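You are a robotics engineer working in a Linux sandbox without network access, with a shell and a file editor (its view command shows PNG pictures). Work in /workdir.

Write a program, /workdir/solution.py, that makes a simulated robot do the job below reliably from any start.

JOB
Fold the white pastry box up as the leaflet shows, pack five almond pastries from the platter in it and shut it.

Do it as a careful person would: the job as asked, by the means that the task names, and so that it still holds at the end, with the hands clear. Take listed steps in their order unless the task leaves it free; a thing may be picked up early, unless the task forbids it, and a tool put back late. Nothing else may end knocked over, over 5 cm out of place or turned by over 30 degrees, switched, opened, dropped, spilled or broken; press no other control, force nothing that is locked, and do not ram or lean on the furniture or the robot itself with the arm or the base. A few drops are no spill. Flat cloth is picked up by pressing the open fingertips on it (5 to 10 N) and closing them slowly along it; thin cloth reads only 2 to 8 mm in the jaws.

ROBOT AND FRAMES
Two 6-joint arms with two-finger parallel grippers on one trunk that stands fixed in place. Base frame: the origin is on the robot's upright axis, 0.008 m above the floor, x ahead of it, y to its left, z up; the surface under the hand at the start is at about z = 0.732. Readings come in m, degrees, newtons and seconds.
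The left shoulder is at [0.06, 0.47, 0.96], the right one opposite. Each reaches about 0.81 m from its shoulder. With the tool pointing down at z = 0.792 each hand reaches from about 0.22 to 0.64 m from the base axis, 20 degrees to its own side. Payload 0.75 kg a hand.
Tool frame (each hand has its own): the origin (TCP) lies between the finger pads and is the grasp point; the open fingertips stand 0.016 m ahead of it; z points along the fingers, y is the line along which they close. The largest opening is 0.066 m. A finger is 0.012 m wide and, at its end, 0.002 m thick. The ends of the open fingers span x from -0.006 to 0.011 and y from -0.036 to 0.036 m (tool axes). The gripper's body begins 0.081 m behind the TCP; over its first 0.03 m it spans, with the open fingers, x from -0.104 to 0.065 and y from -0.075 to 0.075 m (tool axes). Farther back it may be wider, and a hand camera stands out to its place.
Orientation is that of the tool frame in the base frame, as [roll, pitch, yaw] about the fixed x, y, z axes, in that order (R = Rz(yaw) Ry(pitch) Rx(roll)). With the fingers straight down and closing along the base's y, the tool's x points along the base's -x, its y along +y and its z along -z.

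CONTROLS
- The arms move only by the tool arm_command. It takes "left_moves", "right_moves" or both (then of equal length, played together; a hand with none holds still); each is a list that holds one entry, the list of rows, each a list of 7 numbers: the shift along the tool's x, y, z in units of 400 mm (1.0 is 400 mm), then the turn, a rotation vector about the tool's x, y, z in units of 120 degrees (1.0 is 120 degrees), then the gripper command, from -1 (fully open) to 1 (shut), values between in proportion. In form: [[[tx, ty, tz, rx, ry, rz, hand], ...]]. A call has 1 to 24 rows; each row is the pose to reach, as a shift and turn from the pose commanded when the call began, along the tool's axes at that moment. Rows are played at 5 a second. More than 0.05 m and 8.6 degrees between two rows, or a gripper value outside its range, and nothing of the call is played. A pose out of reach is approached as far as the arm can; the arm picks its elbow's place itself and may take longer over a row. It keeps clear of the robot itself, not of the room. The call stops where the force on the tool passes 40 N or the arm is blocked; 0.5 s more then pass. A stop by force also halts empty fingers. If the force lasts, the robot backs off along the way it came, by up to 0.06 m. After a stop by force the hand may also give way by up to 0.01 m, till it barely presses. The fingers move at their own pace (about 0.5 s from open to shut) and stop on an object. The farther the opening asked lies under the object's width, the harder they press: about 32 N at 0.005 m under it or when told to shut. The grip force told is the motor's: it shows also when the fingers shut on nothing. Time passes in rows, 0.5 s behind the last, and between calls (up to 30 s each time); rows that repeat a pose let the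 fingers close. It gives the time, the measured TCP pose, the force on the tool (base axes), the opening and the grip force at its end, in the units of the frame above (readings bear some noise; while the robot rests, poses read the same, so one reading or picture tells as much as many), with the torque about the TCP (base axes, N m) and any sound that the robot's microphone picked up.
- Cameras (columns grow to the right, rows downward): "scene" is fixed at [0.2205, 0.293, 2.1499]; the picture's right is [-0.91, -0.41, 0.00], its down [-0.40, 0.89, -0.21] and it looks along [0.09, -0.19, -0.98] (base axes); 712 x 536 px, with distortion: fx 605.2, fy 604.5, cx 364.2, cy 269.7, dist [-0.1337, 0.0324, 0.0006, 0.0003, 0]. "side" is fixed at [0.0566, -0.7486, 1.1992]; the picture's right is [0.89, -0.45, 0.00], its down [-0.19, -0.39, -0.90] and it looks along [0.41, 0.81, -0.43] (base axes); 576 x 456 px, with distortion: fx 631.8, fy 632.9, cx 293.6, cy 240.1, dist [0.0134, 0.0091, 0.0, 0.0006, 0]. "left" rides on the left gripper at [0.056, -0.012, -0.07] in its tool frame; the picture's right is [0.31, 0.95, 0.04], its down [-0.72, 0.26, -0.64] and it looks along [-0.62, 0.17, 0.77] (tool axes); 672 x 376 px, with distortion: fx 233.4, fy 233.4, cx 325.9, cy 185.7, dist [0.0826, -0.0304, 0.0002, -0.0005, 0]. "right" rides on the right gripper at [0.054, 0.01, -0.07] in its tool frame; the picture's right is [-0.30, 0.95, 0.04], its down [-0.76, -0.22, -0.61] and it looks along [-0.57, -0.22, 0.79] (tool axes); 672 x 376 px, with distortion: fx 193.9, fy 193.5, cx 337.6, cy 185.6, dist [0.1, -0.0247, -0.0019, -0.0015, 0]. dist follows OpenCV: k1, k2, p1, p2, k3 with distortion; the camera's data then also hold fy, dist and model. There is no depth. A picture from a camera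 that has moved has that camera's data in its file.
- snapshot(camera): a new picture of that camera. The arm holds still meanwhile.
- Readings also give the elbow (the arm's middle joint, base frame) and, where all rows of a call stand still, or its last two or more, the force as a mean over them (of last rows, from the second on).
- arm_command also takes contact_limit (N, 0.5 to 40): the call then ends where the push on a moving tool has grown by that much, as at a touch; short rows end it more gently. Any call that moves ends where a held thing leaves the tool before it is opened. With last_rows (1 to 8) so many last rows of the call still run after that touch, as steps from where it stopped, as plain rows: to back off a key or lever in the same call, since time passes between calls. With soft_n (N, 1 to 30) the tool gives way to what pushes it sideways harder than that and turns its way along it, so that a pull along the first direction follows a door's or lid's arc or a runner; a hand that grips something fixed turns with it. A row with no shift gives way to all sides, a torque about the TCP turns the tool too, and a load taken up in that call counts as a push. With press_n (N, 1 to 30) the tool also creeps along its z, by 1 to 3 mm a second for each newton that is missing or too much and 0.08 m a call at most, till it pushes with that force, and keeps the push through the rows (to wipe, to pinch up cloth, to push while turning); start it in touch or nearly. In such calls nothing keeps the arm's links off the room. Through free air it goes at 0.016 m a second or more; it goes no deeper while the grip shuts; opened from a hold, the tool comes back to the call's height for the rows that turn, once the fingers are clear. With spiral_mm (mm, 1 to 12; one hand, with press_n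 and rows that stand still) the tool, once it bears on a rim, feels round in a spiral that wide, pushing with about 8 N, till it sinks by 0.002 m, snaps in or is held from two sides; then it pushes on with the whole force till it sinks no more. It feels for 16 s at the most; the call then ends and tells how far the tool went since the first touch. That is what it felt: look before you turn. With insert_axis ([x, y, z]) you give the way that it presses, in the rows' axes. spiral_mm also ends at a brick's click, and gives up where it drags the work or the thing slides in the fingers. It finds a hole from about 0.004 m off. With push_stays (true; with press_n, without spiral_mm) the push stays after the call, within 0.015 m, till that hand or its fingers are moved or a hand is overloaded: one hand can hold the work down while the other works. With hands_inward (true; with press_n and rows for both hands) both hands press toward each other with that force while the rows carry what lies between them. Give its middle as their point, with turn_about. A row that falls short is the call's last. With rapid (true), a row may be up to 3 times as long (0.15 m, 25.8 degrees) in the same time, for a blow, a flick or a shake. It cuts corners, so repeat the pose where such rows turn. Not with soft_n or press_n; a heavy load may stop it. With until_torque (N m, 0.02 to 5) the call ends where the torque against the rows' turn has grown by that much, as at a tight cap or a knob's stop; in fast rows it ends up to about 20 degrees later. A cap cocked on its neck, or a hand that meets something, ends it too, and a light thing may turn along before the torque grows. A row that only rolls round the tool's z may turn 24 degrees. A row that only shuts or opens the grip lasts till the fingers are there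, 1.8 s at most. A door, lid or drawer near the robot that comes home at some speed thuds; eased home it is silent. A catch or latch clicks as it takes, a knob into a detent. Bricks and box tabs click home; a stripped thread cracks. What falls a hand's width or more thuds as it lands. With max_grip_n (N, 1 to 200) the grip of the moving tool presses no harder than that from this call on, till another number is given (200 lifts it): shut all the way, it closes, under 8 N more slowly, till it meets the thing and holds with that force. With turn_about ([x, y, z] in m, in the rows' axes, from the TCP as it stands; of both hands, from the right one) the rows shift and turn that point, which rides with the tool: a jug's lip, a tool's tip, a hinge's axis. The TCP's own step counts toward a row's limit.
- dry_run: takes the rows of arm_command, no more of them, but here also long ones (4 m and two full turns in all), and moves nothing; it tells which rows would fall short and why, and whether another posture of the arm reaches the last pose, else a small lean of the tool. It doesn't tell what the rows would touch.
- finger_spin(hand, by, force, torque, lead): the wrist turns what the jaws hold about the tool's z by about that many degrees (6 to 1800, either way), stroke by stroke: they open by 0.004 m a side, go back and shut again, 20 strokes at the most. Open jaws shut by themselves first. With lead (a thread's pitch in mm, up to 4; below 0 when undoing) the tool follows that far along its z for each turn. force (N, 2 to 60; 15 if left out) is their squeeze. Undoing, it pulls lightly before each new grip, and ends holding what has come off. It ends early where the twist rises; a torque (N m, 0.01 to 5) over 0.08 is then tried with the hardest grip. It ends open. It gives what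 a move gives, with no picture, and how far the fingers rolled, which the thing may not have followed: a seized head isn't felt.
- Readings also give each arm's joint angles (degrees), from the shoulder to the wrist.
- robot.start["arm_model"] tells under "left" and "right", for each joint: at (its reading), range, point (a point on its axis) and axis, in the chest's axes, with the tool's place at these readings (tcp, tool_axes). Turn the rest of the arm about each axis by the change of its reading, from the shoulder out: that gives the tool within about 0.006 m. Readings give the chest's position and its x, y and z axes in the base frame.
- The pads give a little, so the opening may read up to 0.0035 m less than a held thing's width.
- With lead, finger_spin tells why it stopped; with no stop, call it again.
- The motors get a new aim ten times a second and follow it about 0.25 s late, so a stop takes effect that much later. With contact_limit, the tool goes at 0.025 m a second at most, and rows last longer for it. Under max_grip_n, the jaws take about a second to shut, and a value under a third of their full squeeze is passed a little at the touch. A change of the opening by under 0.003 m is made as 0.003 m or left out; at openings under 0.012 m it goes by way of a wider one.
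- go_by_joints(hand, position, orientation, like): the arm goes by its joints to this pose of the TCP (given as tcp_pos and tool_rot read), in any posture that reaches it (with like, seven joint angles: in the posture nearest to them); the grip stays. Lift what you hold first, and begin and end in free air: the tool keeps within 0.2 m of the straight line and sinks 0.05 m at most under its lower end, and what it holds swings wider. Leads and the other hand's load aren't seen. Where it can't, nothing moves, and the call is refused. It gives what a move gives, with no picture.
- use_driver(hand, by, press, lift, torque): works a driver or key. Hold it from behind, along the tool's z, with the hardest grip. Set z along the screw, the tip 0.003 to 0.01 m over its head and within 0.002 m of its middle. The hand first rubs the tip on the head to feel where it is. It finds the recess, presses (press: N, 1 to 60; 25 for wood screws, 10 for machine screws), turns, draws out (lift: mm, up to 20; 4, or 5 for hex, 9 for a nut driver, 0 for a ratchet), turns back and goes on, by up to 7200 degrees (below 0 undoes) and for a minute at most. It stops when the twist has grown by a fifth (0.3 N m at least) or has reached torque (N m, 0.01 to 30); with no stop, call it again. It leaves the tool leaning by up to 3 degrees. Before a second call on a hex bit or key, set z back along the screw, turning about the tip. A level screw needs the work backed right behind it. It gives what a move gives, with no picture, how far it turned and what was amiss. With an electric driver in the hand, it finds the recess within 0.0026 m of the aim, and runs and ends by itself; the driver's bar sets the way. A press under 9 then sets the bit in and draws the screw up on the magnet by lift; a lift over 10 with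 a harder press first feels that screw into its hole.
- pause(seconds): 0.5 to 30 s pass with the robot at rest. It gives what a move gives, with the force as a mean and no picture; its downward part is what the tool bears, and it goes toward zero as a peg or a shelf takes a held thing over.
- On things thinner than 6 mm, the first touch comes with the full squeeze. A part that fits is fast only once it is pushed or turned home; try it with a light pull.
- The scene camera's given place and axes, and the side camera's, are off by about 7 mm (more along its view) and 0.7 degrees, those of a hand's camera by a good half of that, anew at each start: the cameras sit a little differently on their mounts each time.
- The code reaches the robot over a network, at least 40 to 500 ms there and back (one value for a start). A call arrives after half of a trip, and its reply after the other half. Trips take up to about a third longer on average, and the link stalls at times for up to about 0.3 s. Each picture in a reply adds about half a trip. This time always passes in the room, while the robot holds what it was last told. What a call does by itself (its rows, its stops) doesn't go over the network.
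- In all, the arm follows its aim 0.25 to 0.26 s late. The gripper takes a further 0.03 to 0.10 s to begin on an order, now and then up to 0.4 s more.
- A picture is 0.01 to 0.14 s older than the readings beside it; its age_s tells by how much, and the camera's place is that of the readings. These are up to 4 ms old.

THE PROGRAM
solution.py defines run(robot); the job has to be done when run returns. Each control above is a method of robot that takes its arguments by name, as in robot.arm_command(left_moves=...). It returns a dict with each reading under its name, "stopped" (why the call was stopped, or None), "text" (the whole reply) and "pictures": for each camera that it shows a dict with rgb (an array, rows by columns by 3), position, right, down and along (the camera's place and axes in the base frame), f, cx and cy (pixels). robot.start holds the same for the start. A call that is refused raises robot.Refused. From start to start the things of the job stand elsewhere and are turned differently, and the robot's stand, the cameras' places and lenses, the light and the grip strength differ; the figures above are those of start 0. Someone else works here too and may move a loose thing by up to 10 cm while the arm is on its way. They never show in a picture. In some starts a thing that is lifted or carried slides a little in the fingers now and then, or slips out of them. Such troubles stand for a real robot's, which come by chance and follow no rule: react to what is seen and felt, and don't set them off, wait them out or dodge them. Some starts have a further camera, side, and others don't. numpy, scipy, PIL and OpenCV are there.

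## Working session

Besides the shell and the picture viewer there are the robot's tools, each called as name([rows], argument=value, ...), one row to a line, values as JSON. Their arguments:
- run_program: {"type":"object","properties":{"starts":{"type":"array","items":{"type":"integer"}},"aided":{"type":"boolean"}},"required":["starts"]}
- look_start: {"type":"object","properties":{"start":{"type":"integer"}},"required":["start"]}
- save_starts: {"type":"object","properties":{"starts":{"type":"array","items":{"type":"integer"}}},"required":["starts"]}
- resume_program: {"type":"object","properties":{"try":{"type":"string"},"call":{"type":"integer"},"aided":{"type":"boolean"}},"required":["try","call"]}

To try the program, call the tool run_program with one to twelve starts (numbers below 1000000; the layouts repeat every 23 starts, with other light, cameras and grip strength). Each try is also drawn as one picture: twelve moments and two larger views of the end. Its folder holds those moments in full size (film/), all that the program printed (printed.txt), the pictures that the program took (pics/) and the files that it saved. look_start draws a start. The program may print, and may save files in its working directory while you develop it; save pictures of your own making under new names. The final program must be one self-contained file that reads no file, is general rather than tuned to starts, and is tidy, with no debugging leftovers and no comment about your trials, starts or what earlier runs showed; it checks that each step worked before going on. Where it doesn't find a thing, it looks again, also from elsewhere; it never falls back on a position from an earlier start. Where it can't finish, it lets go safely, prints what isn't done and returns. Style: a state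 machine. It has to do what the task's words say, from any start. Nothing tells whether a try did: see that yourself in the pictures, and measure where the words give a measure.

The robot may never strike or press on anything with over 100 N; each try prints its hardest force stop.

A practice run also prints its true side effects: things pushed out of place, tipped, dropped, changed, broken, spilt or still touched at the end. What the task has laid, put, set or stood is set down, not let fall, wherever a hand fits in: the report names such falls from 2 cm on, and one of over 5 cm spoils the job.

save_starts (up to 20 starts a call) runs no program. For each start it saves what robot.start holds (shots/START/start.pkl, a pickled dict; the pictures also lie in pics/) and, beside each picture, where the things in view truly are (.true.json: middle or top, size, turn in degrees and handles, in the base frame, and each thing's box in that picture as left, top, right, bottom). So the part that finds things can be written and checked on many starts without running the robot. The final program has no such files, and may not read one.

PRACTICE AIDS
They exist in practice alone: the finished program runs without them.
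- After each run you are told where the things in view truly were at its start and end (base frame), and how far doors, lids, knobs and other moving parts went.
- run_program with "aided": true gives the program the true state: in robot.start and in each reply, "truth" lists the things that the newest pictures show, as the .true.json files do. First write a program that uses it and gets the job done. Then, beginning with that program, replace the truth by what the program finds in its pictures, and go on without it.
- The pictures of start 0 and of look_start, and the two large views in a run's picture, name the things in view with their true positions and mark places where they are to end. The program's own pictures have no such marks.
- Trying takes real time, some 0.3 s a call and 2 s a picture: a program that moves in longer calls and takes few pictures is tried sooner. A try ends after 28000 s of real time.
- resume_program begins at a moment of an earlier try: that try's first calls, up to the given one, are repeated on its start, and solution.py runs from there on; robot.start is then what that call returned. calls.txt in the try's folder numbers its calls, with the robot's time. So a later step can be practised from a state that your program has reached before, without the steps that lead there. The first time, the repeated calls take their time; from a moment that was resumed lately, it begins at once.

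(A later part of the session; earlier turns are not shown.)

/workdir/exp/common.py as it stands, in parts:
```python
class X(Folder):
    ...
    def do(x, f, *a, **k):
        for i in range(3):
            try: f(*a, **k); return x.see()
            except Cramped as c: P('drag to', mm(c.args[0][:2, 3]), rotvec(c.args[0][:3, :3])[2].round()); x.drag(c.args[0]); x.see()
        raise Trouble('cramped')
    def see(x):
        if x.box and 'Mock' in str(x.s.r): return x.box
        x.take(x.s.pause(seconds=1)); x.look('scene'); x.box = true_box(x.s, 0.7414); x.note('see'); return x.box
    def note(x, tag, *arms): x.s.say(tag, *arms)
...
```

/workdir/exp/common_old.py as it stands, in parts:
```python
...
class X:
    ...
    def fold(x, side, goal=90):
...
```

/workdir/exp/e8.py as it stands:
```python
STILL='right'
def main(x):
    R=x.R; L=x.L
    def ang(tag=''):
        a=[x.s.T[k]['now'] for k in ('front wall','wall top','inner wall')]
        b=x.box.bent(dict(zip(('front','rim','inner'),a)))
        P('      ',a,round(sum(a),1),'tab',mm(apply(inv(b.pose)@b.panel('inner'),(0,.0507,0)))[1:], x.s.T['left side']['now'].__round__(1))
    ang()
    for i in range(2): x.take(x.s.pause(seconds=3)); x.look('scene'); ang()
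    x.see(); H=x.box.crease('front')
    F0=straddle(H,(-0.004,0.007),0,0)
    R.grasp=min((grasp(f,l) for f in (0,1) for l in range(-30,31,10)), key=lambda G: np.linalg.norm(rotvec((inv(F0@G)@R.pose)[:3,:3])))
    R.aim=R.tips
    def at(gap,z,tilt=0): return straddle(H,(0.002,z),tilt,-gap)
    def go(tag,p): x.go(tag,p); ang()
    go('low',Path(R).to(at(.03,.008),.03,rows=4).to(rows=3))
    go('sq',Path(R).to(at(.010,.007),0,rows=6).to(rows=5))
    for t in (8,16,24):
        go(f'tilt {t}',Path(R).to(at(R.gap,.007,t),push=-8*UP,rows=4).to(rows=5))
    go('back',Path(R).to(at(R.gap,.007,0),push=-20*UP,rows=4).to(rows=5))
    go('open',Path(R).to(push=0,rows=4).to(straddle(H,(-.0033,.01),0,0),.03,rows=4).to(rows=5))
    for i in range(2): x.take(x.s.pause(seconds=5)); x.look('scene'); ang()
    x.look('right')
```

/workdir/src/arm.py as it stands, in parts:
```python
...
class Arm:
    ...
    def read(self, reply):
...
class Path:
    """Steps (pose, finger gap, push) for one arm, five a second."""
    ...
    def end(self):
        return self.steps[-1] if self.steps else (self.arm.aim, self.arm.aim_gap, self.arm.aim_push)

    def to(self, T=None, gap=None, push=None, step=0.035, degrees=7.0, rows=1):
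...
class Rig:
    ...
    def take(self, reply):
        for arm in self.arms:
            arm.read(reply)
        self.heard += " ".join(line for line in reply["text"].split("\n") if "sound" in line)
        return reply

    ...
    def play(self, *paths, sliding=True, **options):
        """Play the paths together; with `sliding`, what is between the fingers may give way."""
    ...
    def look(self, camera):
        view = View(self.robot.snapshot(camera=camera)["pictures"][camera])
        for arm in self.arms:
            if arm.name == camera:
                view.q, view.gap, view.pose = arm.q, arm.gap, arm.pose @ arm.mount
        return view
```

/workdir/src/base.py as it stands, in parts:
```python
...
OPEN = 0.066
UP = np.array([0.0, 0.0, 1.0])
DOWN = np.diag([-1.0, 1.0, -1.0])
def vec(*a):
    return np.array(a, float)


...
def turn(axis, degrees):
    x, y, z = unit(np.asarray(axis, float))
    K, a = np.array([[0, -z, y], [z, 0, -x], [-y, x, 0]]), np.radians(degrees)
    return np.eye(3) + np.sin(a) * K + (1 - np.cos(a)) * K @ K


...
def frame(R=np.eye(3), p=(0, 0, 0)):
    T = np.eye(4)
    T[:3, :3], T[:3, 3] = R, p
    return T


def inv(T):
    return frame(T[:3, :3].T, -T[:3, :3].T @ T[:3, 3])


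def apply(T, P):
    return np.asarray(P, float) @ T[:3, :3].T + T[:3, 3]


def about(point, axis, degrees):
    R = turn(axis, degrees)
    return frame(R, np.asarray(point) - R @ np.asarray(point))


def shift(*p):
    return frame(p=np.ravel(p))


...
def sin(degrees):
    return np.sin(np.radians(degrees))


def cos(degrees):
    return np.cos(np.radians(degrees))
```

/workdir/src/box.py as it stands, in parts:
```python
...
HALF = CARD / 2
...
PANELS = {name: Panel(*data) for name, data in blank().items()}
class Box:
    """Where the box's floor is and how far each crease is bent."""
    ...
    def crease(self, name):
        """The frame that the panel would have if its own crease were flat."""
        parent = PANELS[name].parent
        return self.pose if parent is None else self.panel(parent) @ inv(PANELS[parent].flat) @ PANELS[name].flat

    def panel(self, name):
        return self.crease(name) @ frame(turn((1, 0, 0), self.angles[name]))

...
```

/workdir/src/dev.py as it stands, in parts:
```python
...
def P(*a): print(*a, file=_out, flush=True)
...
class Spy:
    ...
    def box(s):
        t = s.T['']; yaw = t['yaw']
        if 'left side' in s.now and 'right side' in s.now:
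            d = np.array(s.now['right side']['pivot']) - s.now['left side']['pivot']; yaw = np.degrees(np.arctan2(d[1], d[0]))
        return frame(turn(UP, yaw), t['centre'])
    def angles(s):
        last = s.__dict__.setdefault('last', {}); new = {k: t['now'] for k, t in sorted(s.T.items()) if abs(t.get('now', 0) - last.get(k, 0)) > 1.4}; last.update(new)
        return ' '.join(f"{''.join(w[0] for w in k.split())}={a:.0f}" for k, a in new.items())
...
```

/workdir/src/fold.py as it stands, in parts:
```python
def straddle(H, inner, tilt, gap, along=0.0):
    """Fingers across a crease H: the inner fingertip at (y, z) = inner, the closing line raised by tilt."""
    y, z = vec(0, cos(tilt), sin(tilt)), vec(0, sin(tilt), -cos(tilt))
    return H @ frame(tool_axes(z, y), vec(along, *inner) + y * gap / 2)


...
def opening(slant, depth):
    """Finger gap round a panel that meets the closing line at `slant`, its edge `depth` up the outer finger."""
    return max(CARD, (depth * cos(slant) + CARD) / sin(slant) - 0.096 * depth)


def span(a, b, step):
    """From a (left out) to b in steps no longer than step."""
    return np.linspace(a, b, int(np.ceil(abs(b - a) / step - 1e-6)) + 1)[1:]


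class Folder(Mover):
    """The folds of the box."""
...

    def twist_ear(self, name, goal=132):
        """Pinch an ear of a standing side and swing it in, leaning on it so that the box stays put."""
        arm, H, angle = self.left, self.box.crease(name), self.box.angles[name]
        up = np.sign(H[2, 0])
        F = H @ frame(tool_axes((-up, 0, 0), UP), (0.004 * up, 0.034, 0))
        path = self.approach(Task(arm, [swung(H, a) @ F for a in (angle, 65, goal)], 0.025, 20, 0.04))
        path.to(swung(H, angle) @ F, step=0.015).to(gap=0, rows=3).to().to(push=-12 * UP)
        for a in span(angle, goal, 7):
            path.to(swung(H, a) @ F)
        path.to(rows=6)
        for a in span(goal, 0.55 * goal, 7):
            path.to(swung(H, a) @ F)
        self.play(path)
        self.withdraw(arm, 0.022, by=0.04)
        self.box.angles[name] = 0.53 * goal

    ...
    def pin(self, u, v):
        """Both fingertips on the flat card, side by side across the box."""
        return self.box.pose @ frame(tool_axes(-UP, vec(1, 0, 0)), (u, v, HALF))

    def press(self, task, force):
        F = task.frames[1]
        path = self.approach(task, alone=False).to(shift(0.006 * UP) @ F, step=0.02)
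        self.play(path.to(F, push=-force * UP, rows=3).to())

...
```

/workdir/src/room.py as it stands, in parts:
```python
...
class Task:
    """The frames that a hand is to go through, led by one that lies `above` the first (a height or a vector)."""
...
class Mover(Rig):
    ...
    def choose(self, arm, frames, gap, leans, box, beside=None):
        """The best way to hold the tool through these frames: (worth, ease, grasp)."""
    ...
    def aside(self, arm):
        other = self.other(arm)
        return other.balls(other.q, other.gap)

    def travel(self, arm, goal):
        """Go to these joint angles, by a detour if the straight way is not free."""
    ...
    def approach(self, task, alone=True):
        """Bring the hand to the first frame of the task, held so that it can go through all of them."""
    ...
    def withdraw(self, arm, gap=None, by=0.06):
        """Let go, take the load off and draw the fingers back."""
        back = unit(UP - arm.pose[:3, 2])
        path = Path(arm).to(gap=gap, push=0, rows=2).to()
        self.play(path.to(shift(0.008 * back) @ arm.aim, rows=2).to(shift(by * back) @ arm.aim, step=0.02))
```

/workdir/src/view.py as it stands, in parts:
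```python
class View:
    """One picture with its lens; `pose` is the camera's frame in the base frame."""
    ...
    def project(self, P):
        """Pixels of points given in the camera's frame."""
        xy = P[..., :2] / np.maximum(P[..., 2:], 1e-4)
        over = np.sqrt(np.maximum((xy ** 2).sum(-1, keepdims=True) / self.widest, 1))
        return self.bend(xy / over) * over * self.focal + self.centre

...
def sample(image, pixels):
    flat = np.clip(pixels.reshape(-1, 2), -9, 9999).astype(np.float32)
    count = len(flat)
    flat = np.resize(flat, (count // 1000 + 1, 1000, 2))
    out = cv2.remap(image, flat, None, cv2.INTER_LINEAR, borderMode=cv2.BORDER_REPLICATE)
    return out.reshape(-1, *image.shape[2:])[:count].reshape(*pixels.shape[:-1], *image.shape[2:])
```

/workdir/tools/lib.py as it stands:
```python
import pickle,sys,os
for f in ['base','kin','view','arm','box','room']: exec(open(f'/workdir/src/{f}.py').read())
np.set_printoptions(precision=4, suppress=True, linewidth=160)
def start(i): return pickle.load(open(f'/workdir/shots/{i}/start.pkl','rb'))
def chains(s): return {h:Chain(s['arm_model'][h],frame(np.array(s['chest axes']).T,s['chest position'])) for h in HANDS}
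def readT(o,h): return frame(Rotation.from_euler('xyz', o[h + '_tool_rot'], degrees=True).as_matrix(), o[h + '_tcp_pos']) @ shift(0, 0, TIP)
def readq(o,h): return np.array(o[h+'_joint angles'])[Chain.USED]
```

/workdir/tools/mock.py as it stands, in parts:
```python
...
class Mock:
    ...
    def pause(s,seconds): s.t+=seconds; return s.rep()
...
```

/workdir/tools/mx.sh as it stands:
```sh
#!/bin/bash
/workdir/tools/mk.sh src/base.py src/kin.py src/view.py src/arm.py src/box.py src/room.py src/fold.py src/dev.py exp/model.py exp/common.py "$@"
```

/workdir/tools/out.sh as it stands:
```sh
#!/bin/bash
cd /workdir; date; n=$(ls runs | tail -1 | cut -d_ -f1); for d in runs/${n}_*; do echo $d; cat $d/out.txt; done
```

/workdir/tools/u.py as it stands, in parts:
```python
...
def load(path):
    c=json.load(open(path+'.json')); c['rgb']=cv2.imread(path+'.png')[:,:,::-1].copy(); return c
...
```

View /tmp/o.png

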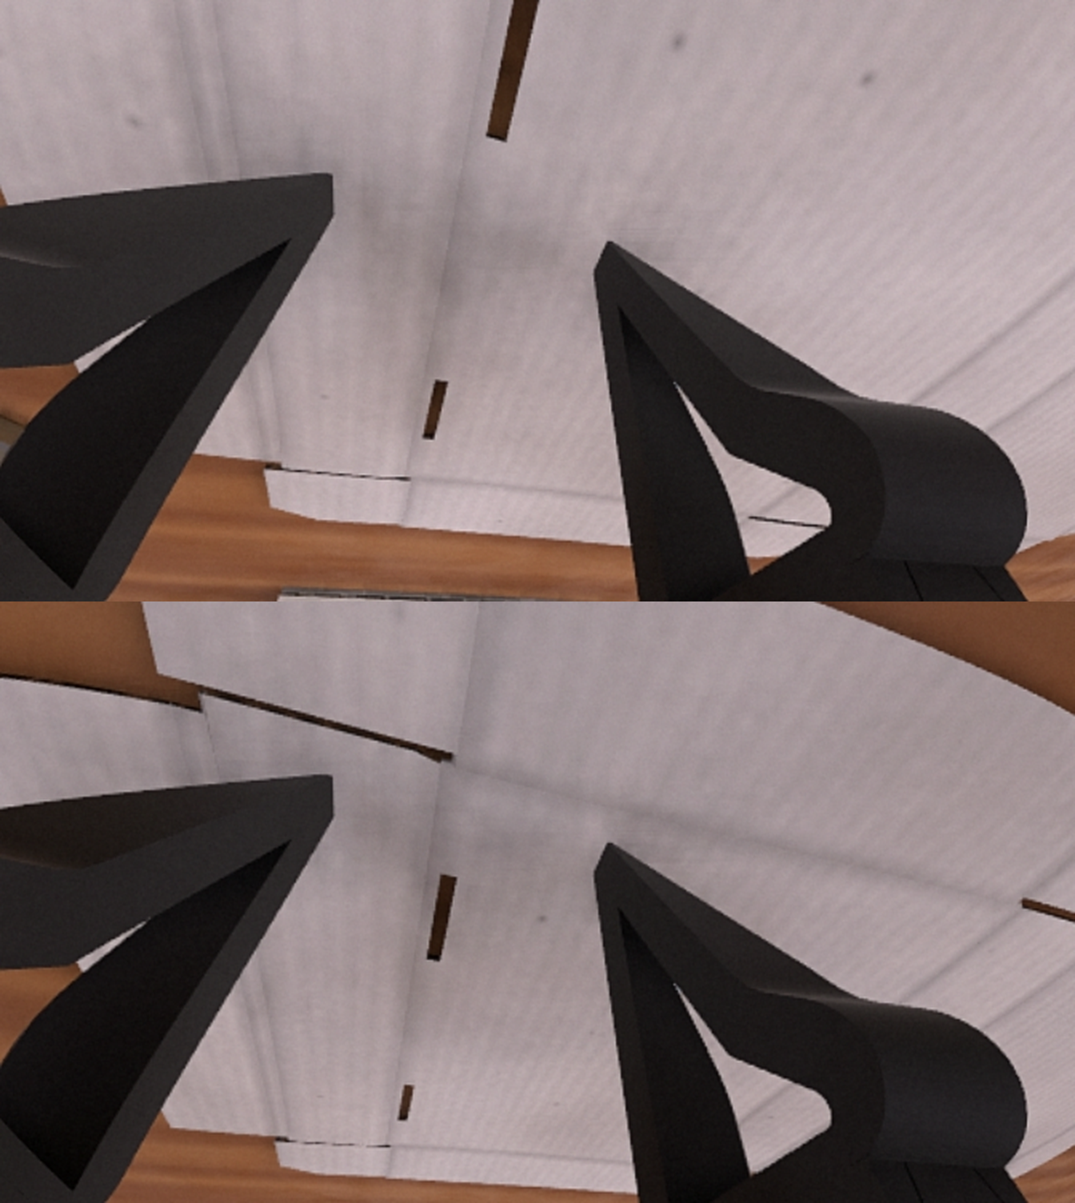

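```bash
cd /workdir && cat > /tmp/slot.py <<'E'
exec(open('/workdir/tools/lib.py').read())
from PIL import Image
for k,(rgb,pose,f,c,d,B) in enumerate(pickle.load(open('runs/048_start2/v.pkl','rb'))):
    w=View(dict(rgb=rgb,right=pose[:3,0],down=pose[:3,1],along=pose[:3,2],position=pose[:3,3],f=f[0],fy=f[1],cx=c[0],cy=c[1],dist=d))
    vs=np.arange(-160,-70,.1)/1000; us=np.arange(-70,-52,.5)/1000
    G=np.stack(np.broadcast_arrays(us[:,None],vs[None],.0015),-1)
    im=sample(w.rgb,w.project(apply(inv(pose)@B,G)))[...,2].mean(0)
    g=np.gradient(ndimage.gaussian_filter1d(im,1.5))
    print(k,[(round(vs[i]*1000,1),round(g[i]*10,1)) for i in range(1,len(g)-1) if abs(g[i])>max(abs(g[i-1]),abs(g[i+1]),.35)])
    if k==0:
        us=np.arange(-100,20,.1)/1000
        G=np.stack(np.broadcast_arrays(us[:,None],vs[None],.0015),-1)
        im=sample(w.rgb,w.project(apply(inv(pose)@B,G)))
        Image.fromarray(im.clip(0,255).astype('uint8')).resize((450,600)).save('/tmp/o.png')
E
python3 /tmp/slot.py | sed 's/np.float..//g'
```

```text
0 [((-150.0), (-4.6)), ((-148.9), (-3.6)), ((-146.6), (-3.8)), ((-143.7), (5.9)), ((-141.1), (-4.8)), ((-140.2), (-5.6)), ((-135.6), (4.1)), ((-134.9), (3.6)), ((-124.2), (5.7)), ((-121.7), (-3.6)), ((-119.7), (-5.5)), ((-119.3), (4.5)), ((-116.9), (-4.0)), ((-113.7), (-3.9)), ((-104.8), (-4.1)), ((-97.6), (-4.1)), ((-96.2), (-3.9)), ((-94.7), (-5.0)), ((-91.0), (-13.3)), ((-89.8), (4.7)), ((-87.8), (6.6)), ((-86.8), (-190.8)), ((-82.1), (198.6)), ((-81.1), (-5.7))]
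1 [((-159.2), (-5.0)), ((-158.0), (-4.8)), ((-154.2), (5.3)), ((-152.5), (-6.7)), ((-151.7), (-7.7)), ((-150.0), (-8.7)), ((-148.2), (-3.6)), ((-147.4), (-10.6)), ((-146.0), (6.4)), ((-145.2), (8.3)), ((-144.3), (9.1)), ((-142.4), (-7.2)), ((-140.6), (-13.4)), ((-139.8), (7.8)), ((-139.0), (5.2)), ((-138.1), (4.5)), ((-137.4), (5.3)), ((-95.5), (-4.1)), ((-94.4), (-3.5)), ((-91.1), (-14.1)), ((-90.2), (4.9)), ((-88.0), (5.2)), ((-86.9), (-156.0)), ((-82.2), (164.2)), ((-81.1), (-5.4))]
2 [((-139.1), (4.3)), ((-137.5), (4.3)), ((-136.2), (3.5)), ((-135.7), (3.9)), ((-133.0), (18.3)), ((-132.6), (17.6)), ((-132.1), (16.7)), ((-131.5), (14.3)), ((-130.9), (14.4)), ((-130.4), (15.1)), ((-129.9), (18.0)), ((-129.3), (13.6)), ((-128.7), (13.2)), ((-128.3), (13.7)), ((-127.6), (13.5)), ((-127.1), (16.2)), ((-126.3), (13.2)), ((-105.1), (-4.1)), ((-96.2), (-4.4)), ((-95.4), (-3.9)), ((-90.6), (-8.7)), ((-87.7), (4.4)), ((-86.4), (-113.4)), ((-81.7), (113.9)), ((-80.3), (-4.5))]
```

```bash
cd /workdir
python3 - <<'E'
s=open('/workdir/exp/e8.py').read()
s=s[:s.index("    go('low'")]+"""    go('low',Path(R).to(at(.034,.008),.034,push=-8*UP,rows=4).to(rows=3))
    go('sq',Path(R).to(at(.010,.009,-4),0,rows=6).to(rows=5))
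    for t in (2,8):
        go(f'tilt {t}',Path(R).to(at(R.gap,.007,t),push=-8*UP,rows=4).to(rows=5))
    for g,f in ((200,20),(16,20),(12,24)):
        x.go(f'grip {g} {f}',Path(R).to(push=-f*UP,rows=4).to(rows=8),max_grip_n=g); ang()
    x.go(f'grip',Path(R).to(push=-8*UP,rows=4).to(rows=4),max_grip_n=200); ang()
    best=None
    for u in (-.1,-.08,.08,.1):
      for yaw in range(0,180,30):
        for az in range(0,360,30):
          for lean in (20,35,45):
            F=x.box.pose@frame(turn((cos(az),sin(az),0),lean)@turn(UP,yaw)@DOWN,(u,-.086,.054))
            w=x.choose(L,[shift(.02*UP)@F,F],0.0,(0,),x.box,x.aside(L))
            if best is None or w[1]-lean/100>best[0]: best=(w[1]-lean/100,w[1],u,yaw,az,lean,F)
    P(best[:-1]); F=best[-1]
    x.play(Path(L).to(gap=0,rows=3))
    x.go('over',x.approach(Task(L,[F],0,0,.02),alone=False).to(shift(.004*UP)@F,step=.01).to(rows=2))
    for f in (6,14,22,28):
        go(f'press {f}',Path(L).to(F,push=-f*UP,rows=3).to(rows=3))
    x.withdraw(L,by=.03)
    go('open',Path(R).to(push=0,rows=4).to(straddle(H,(-.0033,.01),0,0),.03,rows=4).to(rows=5))
    for i in range(3): x.take(x.s.pause(seconds=5)); x.look('scene'); ang()
    x.look('right')
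"""
open('/workdir/exp/e8.py','w').write(s)
E
tools/mx.sh exp/e8.py
```

```text
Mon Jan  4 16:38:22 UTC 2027
```

resume_program(try="045_start2", call=221, aided=true)

```text
start 2: the program ran to its end; ended at 627 s after 36 calls; force stops 0; side effects: none; picture: runs/049_start2/film.png
truly, at the start (base frame, m): white pastry box middle [0.411, 0.2, 0.741], turned 0.0 degrees; almond pastry middle [0.442, -0.242, 0.756], turned -24.0 degrees; white pastry box inside top [0.411, 0.201, 0.743], turned 0.0 degrees; almond pastry middle [0.414, -0.311, 0.756], turned 137.0 degrees; almond pastry middle [0.486, -0.195, 0.756], turned -28.0 degrees; almond pastry middle [0.548, -0.107, 0.756], turned -23.0 degrees; almond pastry middle [0.532, -0.158, 0.756], turned 157.0 degrees; white pastry box left front ear middle [0.274, 0.083, 0.741], turned to -0.0 degrees (shut 90.0, open 0.0); white pastry box front wall middle [0.41, 0.083, 0.741], turned to -0.0 degrees (shut 90.0, open 0.0); white pastry box wall top middle [0.41, 0.055, 0.741], turned to -0.0 degrees (shut 90.0, open 0.0); white pastry box left side middle [0.275, 0.201, 0.741], turned to 0.0 degrees (shut 90.0, open 0.0); white pastry box inner wall middle [0.41, 0.028, 0.741], turned to -0.0 degrees (shut 90.0, open 0.0); platter middle [0.49, -0.202, 0.745], turned 145.0 degrees; white pastry box left back ear middle [0.276, 0.316, 0.741], turned to 0.0 degrees (shut 90.0, open 0.0); white pastry box back wall middle [0.412, 0.316, 0.741], turned to -0.0 degrees (shut 90.0, open 0.0); white pastry box right front ear middle [0.546, 0.081, 0.741], turned to -0.0 degrees (shut 90.0, open 0.0)
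truly, at the end (base frame, m): white pastry box middle [0.398, 0.097, 0.741], turned 1.0 degrees; almond pastry middle [0.442, -0.242, 0.756], turned -24.0 degrees; white pastry box inside top [0.398, 0.099, 0.743], turned 1.0 degrees; almond pastry middle [0.414, -0.311, 0.756], turned 137.0 degrees; almond pastry middle [0.486, -0.195, 0.756], turned -28.0 degrees; almond pastry middle [0.548, -0.107, 0.756], turned -23.0 degrees; almond pastry middle [0.532, -0.158, 0.756], turned 157.0 degrees; white pastry box wall top middle [0.399, 0.009, 0.791], turned to 76.3 degrees (shut 90.0, open 0.0); white pastry box inner wall middle [0.399, 0.012, 0.768], turned to 102.6 degrees (shut 90.0, open 0.0); white pastry box front wall middle [0.399, 0.005, 0.766], turned to 89.6 degrees (shut 90.0, open 0.0); white pastry box left side middle [0.285, 0.095, 0.766], turned to 88.6 degrees (shut 90.0, open 0.0); white pastry box right side middle [0.51, 0.099, 0.766], turned to 88.6 degrees (shut 90.0, open 0.0); white pastry box left back ear middle [0.309, 0.194, 0.766], turned to 67.1 degrees (shut 90.0, open 0.0); white pastry box right back ear middle [0.482, 0.197, 0.766], turned to 67.8 degrees (shut 90.0, open 0.0); white pastry box back wall middle [0.395, 0.213, 0.741], turned to -0.0 degrees (shut 90.0, open 0.0); platter middle [0.49, -0.202, 0.745], turned 145.0 degrees
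truly, parts that move: white pastry box left front ear turns from 90 (shut) to 0 (open) degrees: -0 at the start, -0 to -0 on the way, -0 at the end; white pastry box front wall turns from 90 (shut) to 0 (open) degrees: -0 at the start, -0 to 90.5 on the way, 89.6 at the end; white pastry box wall top turns from 90 (shut) to 0 (open) degrees: -0 at the start, -0 to 76.9 on the way, 76.3 at the end; white pastry box left side turns from 90 (shut) to 0 (open) degrees: 0 at the start, 0 to 88.7 on the way, 88.6 at the end; white pastry box inner wall turns from 90 (shut) to 0 (open) degrees: -0 at the start, -0 to 109.3 on the way, 102.6 at the end; white pastry box left back ear turns from 90 (shut) to 0 (open) degrees: 0 at the start, 0 to 67.2 on the way, 67.1 at the end; white pastry box back wall turns from 90 (shut) to 0 (open) degrees: -0 at the start, -1.6 to 2.3 on the way, -0 at the end; white pastry box right front ear turns from 90 (shut) to 0 (open) degrees: -0 at the start, -0 to -0 on the way, -0 at the end
```

```bash
cd /workdir && tools/out.sh
```

```text
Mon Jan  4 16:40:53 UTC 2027
runs/049_start2
  5 see B396,100,741 1/0 fw=87 iw=85 lbe=67 ls=88 rbe=68 rs=88 wt=62
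       [87.0, 61.7, 84.7] 233.4 tab [-58.2  11.9] 88.0
       [87.0, 61.7, 84.7] 233.4 tab [-58.2  11.9] 88.0
       [87.0, 61.7, 84.7] 233.4 tab [-58.2  11.9] 88.0
 11 see  
 12 low r-2,-76,12 e-1,-3,3 F-10,-17,4 g33/0 B396,97,741 1/0 wt=68
       [87.6, 68.3, 83.7] 239.6 tab [-61.9   8.2] 88.1
 13 sq r-2,-86,1 e-5,-4,-6 F11,18,0 g8/19 B393,93,744 1/1 bw=-2 fw=90 iw=109 wt=71
       [89.9, 70.9, 109.3] 270.1 tab [-85.4   0.7] 88.4
 14 tilt 2 r-2,-85,6 e-1,-4,2 F-10,-18,2 g8/19 B397,92,744 1/2 bw=1 iw=107 wt=74
       [89.9, 73.6, 106.6] 270.1 tab [-85.4   0.4] 88.5
 15 tilt 8 r-2,-86,7 e0,-2,4 F-12,-20,4 g9/20 B398,94,745 1/2 iw=104 wt=77
       [90.5, 76.6, 103.8] 270.9 tab [-85.4   0. ] 88.7
 16 grip 200 20 r-2,-87,3 e-1,-3,-4 F3,1,10 g10/23 B397,94,741 1/0 
       [90.5, 76.9, 103.5] 270.9 tab [-85.4  -0. ] 88.7
 17 grip 16 20 r-2,-87,3 e-1,-3,-4 F0,-2,11 g10/14  
       [90.5, 76.9, 103.5] 270.9 tab [-85.4  -0. ] 88.7
 18 grip 12 24 r-2,-87,3 e-1,-3,-3 F-6,-11,14 g10/12  
       [90.5, 76.9, 103.5] 270.9 tab [-85.4  -0. ] 88.7
 19 grip r-2,-87,4 e0,-2,-2 F10,15,3 g10/23 B397,95,742 1/1 
       [90.5, 76.6, 103.8] 270.9 tab [-85.4   0. ] 88.7
(np.float64(0.26390655599182644), np.float64(0.6139065559918264), -0.1, 30, 240, 35)
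 23 over l-102,-81,57 e-1,0,0 F1,-3,4 g0/18 B397,95,742 1/0 
 24 press 6 l-102,-79,52 e-1,2,-1 F-1,1,8 g0/18  
       [90.5, 76.9, 103.5] 270.9 tab [-85.4  -0. ] 88.7
 25 press 14 l-104,-76,48 e-2,5,-6 F-1,-2,13 g0/18  
       [90.5, 76.9, 103.5] 270.9 tab [-85.4  -0. ] 88.7
 26 press 22 l-104,-76,47 e-2,5,-6 F1,-7,19 g0/17  
       [90.5, 76.9, 103.5] 270.9 tab [-85.4  -0. ] 88.7
 27 press 28 l-103,-77,47 e-2,5,-6 F3,-7,26 g0/18  
       [90.5, 76.8, 103.5] 270.8 tab [-85.3  -0. ] 88.7
 29 open r-1,-83,23 e1,3,12 F12,20,-5 g30/0 B398,97,741 1/0 
       [89.6, 76.3, 102.6] 268.5 tab [-84.1   0.1] 88.6
       [89.6, 76.3, 102.6] 268.5 tab [-84.1   0.1] 88.6
       [89.6, 76.3, 102.6] 268.5 tab [-84.1   0.1] 88.6
       [89.6, 76.3, 102.6] 268.5 tab [-84.1   0.1] 88.6
```

```bash
cd /workdir
cat > /tmp/t.py <<'E'
exec(open('/workdir/tools/lib.py').read()); exec(open('/workdir/src/fold.py').read())
class Rb: start=start(2)
x=Folder(Rb); x.table=.7399
A={n:a for n in PANELS for k,a in dict(side=89,ear=86,front=90,rim=90,inner=90).items() if n.endswith(k)}
def frames(box,name,first,v):
    H,length=box.crease(name),PANELS[name].length
    along=apply(inv(H)@box.pose,(0,v,0))[0]
    depth=(length-.004)*sin(-first); shut=90 if depth>.028 else 58
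    def holding(tilt, slant):
        a = tilt + slant
        edge = length * vec(cos(a), sin(a)) + HALF * vec(sin(a), -cos(a))
        return straddle(H, edge + depth * vec(sin(tilt), -cos(tilt)), tilt, -opening(slant,depth), along)
    return Task(x.left,[holding(first,-first),holding(first,shut),holding(40,shut)],.06,40,.03)
for pos in ((.36,.08,5),(.39,.08,0),(.39,.08,15),(.42,.06,10)):
  for tau in (6,14,22):
    B=frame(turn(UP,pos[2]),(*pos[:2],.7414))@about((0,-.093,-HALF),(1,0,0),tau); box=Box(B,A); o=[]
    for name in ('near wing','far wing','flap'):
        o.append(name)
        for first in (-28,-36,-50):
            t=frames(box,name,first,.24); w=x.choose(x.left,t.frames,t.gap,t.leans,box); o.append(f'{w[1]:.1f}')
    F=straddle(box.crease('front'),(-.0033,.008),-5,0); o.append('R %.1f'%x.choose(x.right,[F],.01,range(-30,31,10),box)[1])
    print(pos,tau,*o)
E
python3 /tmp/t.py
```

```text
(0.36, 0.08, 5) 6 near wing -3.3 -2.5 -3.9 far wing 1.0 1.0 1.0 flap 1.0 1.0 1.0 R 1.0
(0.36, 0.08, 5) 14 near wing -1.5 -2.0 -2.1 far wing 1.0 1.0 1.0 flap 1.0 1.0 1.0 R 1.0
(0.36, 0.08, 5) 22 near wing 0.5 0.1 0.0 far wing 1.0 1.0 0.6 flap 1.0 1.0 1.0 R 1.0
(0.39, 0.08, 0) 6 near wing -1.5 -2.6 -3.2 far wing 1.0 1.0 0.0 flap 1.0 1.0 1.0 R 1.0
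(0.39, 0.08, 0) 14 near wing 0.0 -0.7 -1.2 far wing 1.0 1.0 0.8 flap 1.0 1.0 1.0 R 1.0
(0.39, 0.08, 0) 22 near wing 1.0 1.0 1.0 far wing 1.0 1.0 0.9 flap 1.0 1.0 1.0 R 1.0
(0.39, 0.08, 15) 6 near wing -3.3 -3.7 -3.9 far wing 1.0 1.0 0.9 flap 1.0 1.0 1.0 R 1.0
(0.39, 0.08, 15) 14 near wing -1.5 -2.0 -2.5 far wing 1.0 1.0 1.0 flap 1.0 1.0 1.0 R 1.0
(0.39, 0.08, 15) 22 near wing 0.5 0.1 -0.3 far wing 1.0 1.0 1.0 flap 1.0 1.0 1.0 R 1.0
(0.42, 0.06, 10) 6 near wing -1.6 -2.5 -2.8 far wing 1.0 0.8 1.0 flap 1.0 1.0 1.0 R 1.0
(0.42, 0.06, 10) 14 near wing -0.2 -0.9 -1.5 far wing 1.0 0.8 0.7 flap 1.0 1.0 1.0 R 1.0
(0.42, 0.06, 10) 22 near wing 1.0 1.0 1.0 far wing 1.0 1.0 0.9 flap 1.0 1.0 1.0 R 1.0
```

```bash
cd /workdir && tail -2 runs/049_start2/calls.txt && python3 - <<'E'
s=open('src/fold.py').read()
s=s.replace('''    def twist_ear(self, name, goal=132):''','''    def twist_ear(self, name, goal=150, hold=8):''')
s=s.replace('''        path.to(rows=6)
        for a in span(goal, 0.55 * goal, 7):''','''        self.play(path); self.note('twisted', arm)
        self.take(self.robot.pause(seconds=hold))
        path = Path(arm)
        for a in span(goal, 0.55 * goal, 7):''')
s+='''
    def on_front(self, tilt, height=0.007, gap=0.0097):
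        """Fingers astride the double front wall, the outer one on its outside."""
        return straddle(self.box.crease("front"), (HALF, height), tilt, -gap)

    def seat_front(self):
        """Press on top of the front wall so that its tabs go right into their slots."""
        F = self.pin(0, -0.0868) @ shift(0, 0, -0.051)
        self.press(Task(self.left, [F], 0.06, 20, 0.03), 10); self.note('top', self.left)
        self.play(Path(self.left).to(push=-18 * UP, rows=2).to(rows=3)); self.note('top', self.left)
        self.play(Path(self.left).to(push=-28 * UP, rows=2).to(rows=8)); self.note('top', self.left)
        self.withdraw(self.left, by=0.04)

    def tip_tray(self, flat, degrees):
        """With the front wall in the right hand, tip the box forward on its front edge."""
        self.box.pose = flat @ about((0, -0.0931, -HALF), (1, 0, 0), degrees)
        self.play(Path(self.right).to(self.on_front(-5 if degrees else 6), push=-10 * UP, degrees=3).to())

    def fold_aloft(self, name, goal=140, hold=10):
        """Close the fingers round a panel of the raised lid and turn it over its crease."""
        arm, H, angle, length = self.left, self.box.crease(name), self.box.angles[name], PANELS[name].length
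        along = apply(inv(H) @ self.box.panel("lid"), (0, 0.1, 0))[0]
        depth, slant = 0.031, 52

        def holding(tilt, slant):
            a = tilt + slant
            edge = length * vec(cos(a), sin(a)) + HALF * vec(sin(a), -cos(a))
            return straddle(H, edge + depth * vec(sin(tilt), -cos(tilt)), tilt, -opening(slant, depth), along)

        first, last = angle - slant, goal - 87
        start = holding(first, slant)
        wide = start @ shift(0, 0.004, 0)
        path = self.approach(Task(arm, [wide, holding(first, 90), holding(last, 90)], 0.056, 40, -0.04 * start[:3, 2]))
        path.to(wide, step=0.012).to(start, opening(slant, depth), rows=3); self.play(path); self.note('astride', arm, self.right); path = Path(arm)
        for s in span(slant, 90, 3.5):
            path.to(holding(first, s), max(0, opening(s, depth) - 0.010))
        self.play(path.to(gap=0, rows=2)); self.note('shut', arm, self.right); path = Path(arm)
        for tilt in span(first, last, 4.5):
            path.to(holding(tilt, 90))
        self.play(path); self.note('top', arm, self.right)
        self.take(self.robot.pause(seconds=hold))
        path = Path(arm)
        for tilt in span(last, 0.58 * goal - 90, 6):
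            path.to(holding(tilt, 90))
        self.play(path.to(gap=0.03, rows=3).to().to(path.end[0] @ shift(0, 0, -0.055), step=0.015))
        self.box.angles[name] = 0.57 * goal
'''
open('src/fold.py','w').write(s)
E
cat > exp/e9.py <<'E'
def main(x):
    R=x.R; L=x.L
    R.aim=R.tips
    x.go('up',Path(R).to(shift(0,0,.06)@R.aim,step=.012).to(rows=4))
    x.travel(R,R.angles(frame(DOWN,(.35,-.25,.92))))
    x.see()
    x.do(x.seat_front)
    x.do(x.twist_ear,'near back ear',160)
    x.do(x.twist_ear,'far back ear',150)
    x.travel(L,L.angles(frame(DOWN,(.3,.6,1.05))))
    P('ready',x.s.n)
    flat=x.box.pose; F=x.on_front(0)
    x.go('pinch',x.approach(Task(R,[F,x.on_front(-33)],.03,20),alone=False).to(F,step=.012).to(push=-3*UP).to(gap=0,rows=3).to().to(push=-10*UP))
    x.tip_tray(flat,12); x.note('tipped',R); x.look('scene'); x.note('t')
    x.fold_aloft('flap'); x.look('scene'); x.note('t')
    x.travel(L,L.angles(frame(DOWN,(.3,.6,1.1))))
    x.tip_tray(flat,27); x.note('tipped',R); x.look('scene'); x.note('t')
    x.fold_aloft('far wing'); x.look('scene'); x.note('t')
    x.fold_aloft('near wing'); x.look('scene'); x.note('t')
    x.tip_tray(flat,0); x.note('down',R)
    x.withdraw(R,.03); x.see()
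E
sed -i 's/0.056, 40, -0.04 \* start\[:3, 2\]))/0.056, 40, -0.04 * start[:3, 2]), alone=False)/' src/fold.py
tools/mx.sh exp/e9.py; A='{"side":89,"ear":70,"front":90,"rim":90,"inner":90}' B=.398,.097 python3 tools/mock.py; cat /tmp/mock/out.txt | tail -30
```

```text
256 626.3 s snapshot
257 626.8 s snapshot
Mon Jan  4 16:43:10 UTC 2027
mock ok 32 calls 106 s
  4 see B411,200,741 0/0 i=89 lbe=70 lfe=70 ls=89 rfe=70
  5 up r-45,-410,369 e1,0,6 F0,0,10 g66/10  
  8 top l-14,-186,45 e-1,4,-8 F0,0,10 g60/10  
  9 top l-18,-180,30 e-5,9,-23 F0,0,10 g60/10  
 10 top l-23,-173,12 e-11,17,-40 F0,0,10 g60/10  
 13 twisted l-116,-45,30 e-2,3,0 F0,0,10 g0/10  
 18 twisted l78,-41,22 e-4,3,-8 F0,0,10 g0/10  
ready 22
 24 pinch r-14,-196,-1 e-2,-5,-9 F0,0,10 g0/10  
 25 tipped r-14,-196,10 e-1,-3,1 F0,0,10 g0/10  
 26 t  
 28 astride l-12,213,86 e3,0,10 F0,0,10 g25/10 r-14,-196,10 e-1,-3,1 F0,0,10 g0/10  
 29 shut l-14,208,103 e2,-1,10 F0,0,10 g0/10 r-14,-196,10 e-1,-3,1 F0,0,10 g0/10  
 30 top l-13,190,92 e3,-2,3 F0,0,10 g0/10 r-14,-196,10 e-1,-3,1 F0,0,10 g0/10  
 33 t  
 35 tipped r-14,-199,9 e-2,-4,0 F0,0,10 g0/10  
 36 t  

         ~~~~^^^^^^^^^^
  File "/workdir/solution.py", line 1058, in main
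    x.fold_aloft('far wing'); x.look('scene'); x.note('t')
    ~~~~~~~~~~~~^^^^^^^^^^^^
  File "/workdir/solution.py", line 939, in fold_aloft
    path = self.approach(Task(arm, [wide, holding(first, 90), holding(last, 90)], 0.056, 40, -0.04 * start[:3, 2]), alone=False)
  File "/workdir/solution.py", line 616, in approach
    raise Trouble(f"the {arm.name} hand has no room")
<run_path>.Trouble: the left hand has no room
```

```bash
cd /workdir && python3 - <<'E'
s=open('src/fold.py').read()
s=s.replace('''        wide = start @ shift(0, 0.004, 0)
        path = self.approach(Task(arm, [wide, holding(first, 90), holding(last, 90)], 0.056, 40, -0.04 * start[:3, 2]), alone=False)
        path.to(wide, step=0.012).to(start, opening(slant, depth), rows=3);''','''        wide = straddle(H, (0.002, 0.006), angle - 30, OPEN, along)
        path = self.approach(Task(arm, [wide, start, holding(first, 90), holding(last, 90)], OPEN, 40, 0.045 * H[:3, 2]), alone=False)
        path.to(wide, step=0.012).to(start, opening(slant, depth), rows=5);''')
open('src/fold.py','w').write(s)
E
sed -i 's/flat,27/flat,24/' exp/e9.py
tools/mx.sh exp/e9.py; A='{"side":89,"ear":70,"front":90,"rim":90,"inner":90}' B=.398,.097 python3 tools/mock.py; cat /tmp/mock/out.txt | tail -8
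```

```text
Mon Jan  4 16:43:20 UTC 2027
mock ok 32 calls 107 s
    x.fold_aloft('far wing'); x.look('scene'); x.note('t')
    ~~~~~~~~~~~~^^^^^^^^^^^^
  File "/workdir/solution.py", line 939, in fold_aloft
    path = self.approach(Task(arm, [wide, start, holding(first, 90), holding(last, 90)], OPEN, 40, 0.045 * H[:3, 2]), alone=False)
  File "/workdir/solution.py", line 616, in approach
    raise Trouble(f"the {arm.name} hand has no room")
<run_path>.Trouble: the left hand has no room
```

```bash
cd /workdir && cat > /tmp/t.py <<'E'
exec(open('/workdir/tools/lib.py').read()); exec(open('/workdir/src/fold.py').read())
class Rb: start=start(2)
x=Folder(Rb); x.table=.7399
A={n:a for n in PANELS for k,a in dict(side=89,ear=86,front=90,rim=90,inner=90).items() if n.endswith(k)}
def frames(box,name,first,v):
    H,length=box.crease(name),PANELS[name].length
    along=apply(inv(H)@box.pose,(0,v,0))[0]
    depth=.031
    def holding(tilt, slant):
        a = tilt + slant
        edge = length * vec(cos(a), sin(a)) + HALF * vec(sin(a), -cos(a))
        return straddle(H, edge + depth * vec(sin(tilt), -cos(tilt)), tilt, -opening(slant,depth), along)
    return Task(x.left,[straddle(H, (0.002, 0.006),- 30, OPEN, along),holding(first,-first),holding(first,90),holding(53,90)],.066,40,.045*H[:3,2])
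for pos in ((.411,.2,0),(.398,.097,1),(.38,.08,0),(.39,.08,15),(.42,.06,10)):
  for tau in (18,24,30):
   for fl in (0,80):
    B=frame(turn(UP,pos[2]),(*pos[:2],.7414))@about((0,-.093,-HALF),(1,0,0),tau); box=Box(B,A|dict(flap=fl)); o=[]
    for name in ('near wing','far wing','flap'):
        o.append(name)
        for first in (-44,-52):
            t=frames(box,name,first,.24); w=x.choose(x.left,t.frames,t.gap,t.leans,box); o.append(f'{w[1]:.1f}')
    print(pos,tau,fl,*o)
E
python3 /tmp/t.py; cat tools/mock.py
```

```text
(0.411, 0.2, 0) 18 0 near wing -1.3 -1.7 far wing 0.2 -2.1 flap 0.7 0.7
(0.411, 0.2, 0) 18 80 near wing -1.3 -1.7 far wing -0.0 -2.1 flap 0.7 0.7
(0.411, 0.2, 0) 24 0 near wing -0.1 -0.8 far wing -0.3 -2.3 flap 0.7 0.7
(0.411, 0.2, 0) 24 80 near wing -0.1 -0.8 far wing -1.2 -2.3 flap 0.7 0.7
(0.411, 0.2, 0) 30 0 near wing 0.8 0.6 far wing -0.1 -9.0 flap 0.7 0.7
(0.411, 0.2, 0) 30 80 near wing 0.7 0.5 far wing -0.8 -9.0 flap 0.7 0.7
(0.398, 0.097, 1) 18 0 near wing 0.0 -0.5 far wing -0.3 -0.3 flap 0.8 0.8
(0.398, 0.097, 1) 18 80 near wing -0.1 -0.5 far wing -1.2 -1.2 flap 0.8 0.8
(0.398, 0.097, 1) 24 0 near wing 0.8 0.8 far wing -9.0 -0.3 flap 0.8 0.8
(0.398, 0.097, 1) 24 80 near wing 0.8 0.8 far wing -9.0 -1.2 flap 0.8 0.8
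(0.398, 0.097, 1) 30 0 near wing 0.8 0.8 far wing -0.1 -0.2 flap 0.7 0.7
(0.398, 0.097, 1) 30 80 near wing 0.8 0.8 far wing -0.8 -1.2 flap 0.7 0.7
(0.38, 0.08, 0) 18 0 near wing -0.3 -0.8 far wing -0.3 -0.3 flap 0.8 0.8
(0.38, 0.08, 0) 18 80 near wing -0.3 -0.8 far wing -1.2 -1.2 flap 0.8 0.8
(0.38, 0.08, 0) 24 0 near wing 0.8 0.8 far wing -9.0 -9.0 flap 0.8 0.8
(0.38, 0.08, 0) 24 80 near wing 0.8 0.8 far wing -9.0 -9.0 flap 0.8 0.8
(0.38, 0.08, 0) 30 0 near wing 0.8 0.8 far wing -0.1 -0.1 flap 0.7 0.7
(0.38, 0.08, 0) 30 80 near wing 0.8 0.8 far wing -0.8 -0.8 flap 0.7 0.7
(0.39, 0.08, 15) 18 0 near wing -1.2 -1.6 far wing 0.8 0.8 flap 0.8 0.8
(0.39, 0.08, 15) 18 80 near wing -1.2 -1.6 far wing 0.8 0.7 flap 0.8 0.8
(0.39, 0.08, 15) 24 0 near wing 0.3 0.2 far wing 0.8 0.6 flap 0.7 0.7
(0.39, 0.08, 15) 24 80 near wing 0.3 0.2 far wing 0.7 0.1 flap 0.7 0.7
(0.39, 0.08, 15) 30 0 near wing 0.8 0.8 far wing 0.6 0.4 flap 0.6 0.6
(0.39, 0.08, 15) 30 80 near wing 0.8 0.8 far wing -0.0 -0.0 flap 0.6 0.6
(0.42, 0.06, 10) 18 0 near wing -0.3 -0.8 far wing 0.6 -2.1 flap 0.8 0.8
(0.42, 0.06, 10) 18 80 near wing -0.3 -0.8 far wing -0.2 -2.1 flap 0.8 0.8
(0.42, 0.06, 10) 24 0 near wing 0.8 0.8 far wing 0.3 0.3 flap 0.7 0.7
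(0.42, 0.06, 10) 24 80 near wing 0.8 0.8 far wing -0.1 -0.1 flap 0.7 0.7
(0.42, 0.06, 10) 30 0 near wing 0.8 0.8 far wing -0.1 -0.1 flap 0.6 0.6
(0.42, 0.06, 10) 30 80 near wing 0.8 0.8 far wing -0.8 -0.8 flap 0.6 0.6
"""ideal-kinematics mock: catches python errors only"""
import sys,os,pickle,runpy,json,copy
exec(open('/workdir/tools/lib.py').read())
class Mock:
    class Refused(Exception): pass
    def __init__(s,i):
        s.start=start(i); s.c=chains(s.start); s.T={h:readT(s.start,h)@shift(0,0,-TIP) for h in HANDS}; s.g={h:.066 for h in HANDS}; s.t=0; s.n=0
        d=json.load(open(f'/workdir/shots/{i}/pics/000_scene.true.json')); s.truth=d if isinstance(d,list) else d['things']; s.start['truth']=s.truth
        for t in s.truth:
            for k,a in json.loads(os.environ.get('A','{}')).items():
                if t['name'].endswith(k): t['now']=a
    def rep(s):
        s.n+=1; o=dict(stopped=None,text='',truth=s.truth,time_s=s.t)
        for h in HANDS:
            T=s.T[h]; q=s.c[h].inverse(T@shift(0,0,TIP))
            o.update({h+'_tcp_pos':T[:3,3].tolist(),h+'_tool_rot':Rotation.from_matrix(T[:3,:3]).as_euler('xyz',degrees=True).tolist(),h+'_joint angles':np.insert(q,2,0).tolist(),h+'_finger_gap':s.g[h],h+'_finger_force':10.,h+'_ft_force':[0,0,10.],h+'_torque':[0,0,0.]})
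        return o
    def arm_command(s,left_moves=None,right_moves=None,**k):
        for h,m in zip(HANDS,(left_moves,right_moves)):
            if m:
                assert len(m[0])<=24; r=np.array(m[0][-1]); n=len(m[0])
                s.T[h]=s.T[h]@frame(Rotation.from_rotvec(r[3:6]*120,degrees=True).as_matrix(),r[:3]*.4); s.g[h]=(1-r[6])*.033
        s.t+=n*.2+.8; return s.rep()
    def go_by_joints(s,hand,position,orientation,like=None):
        s.T[hand]=frame(Rotation.from_euler('xyz',orientation,degrees=True).as_matrix(),position); s.t+=2; return s.rep()
    def pause(s,seconds): s.t+=seconds; return s.rep()
    def snapshot(s,camera): s.t+=.4; return dict(pictures={camera:s.start['pictures'][camera]},text='',stopped=None,truth=s.truth)
if __name__=='__main__':
    os.makedirs('/tmp/mock',exist_ok=True); os.chdir('/tmp/mock'); m=Mock(int(sys.argv[1]) if len(sys.argv)>1 else 2)
    runpy.run_path('/workdir/solution.py')['run'](m); print('mock ok',m.n,'calls',round(m.t),'s')
```

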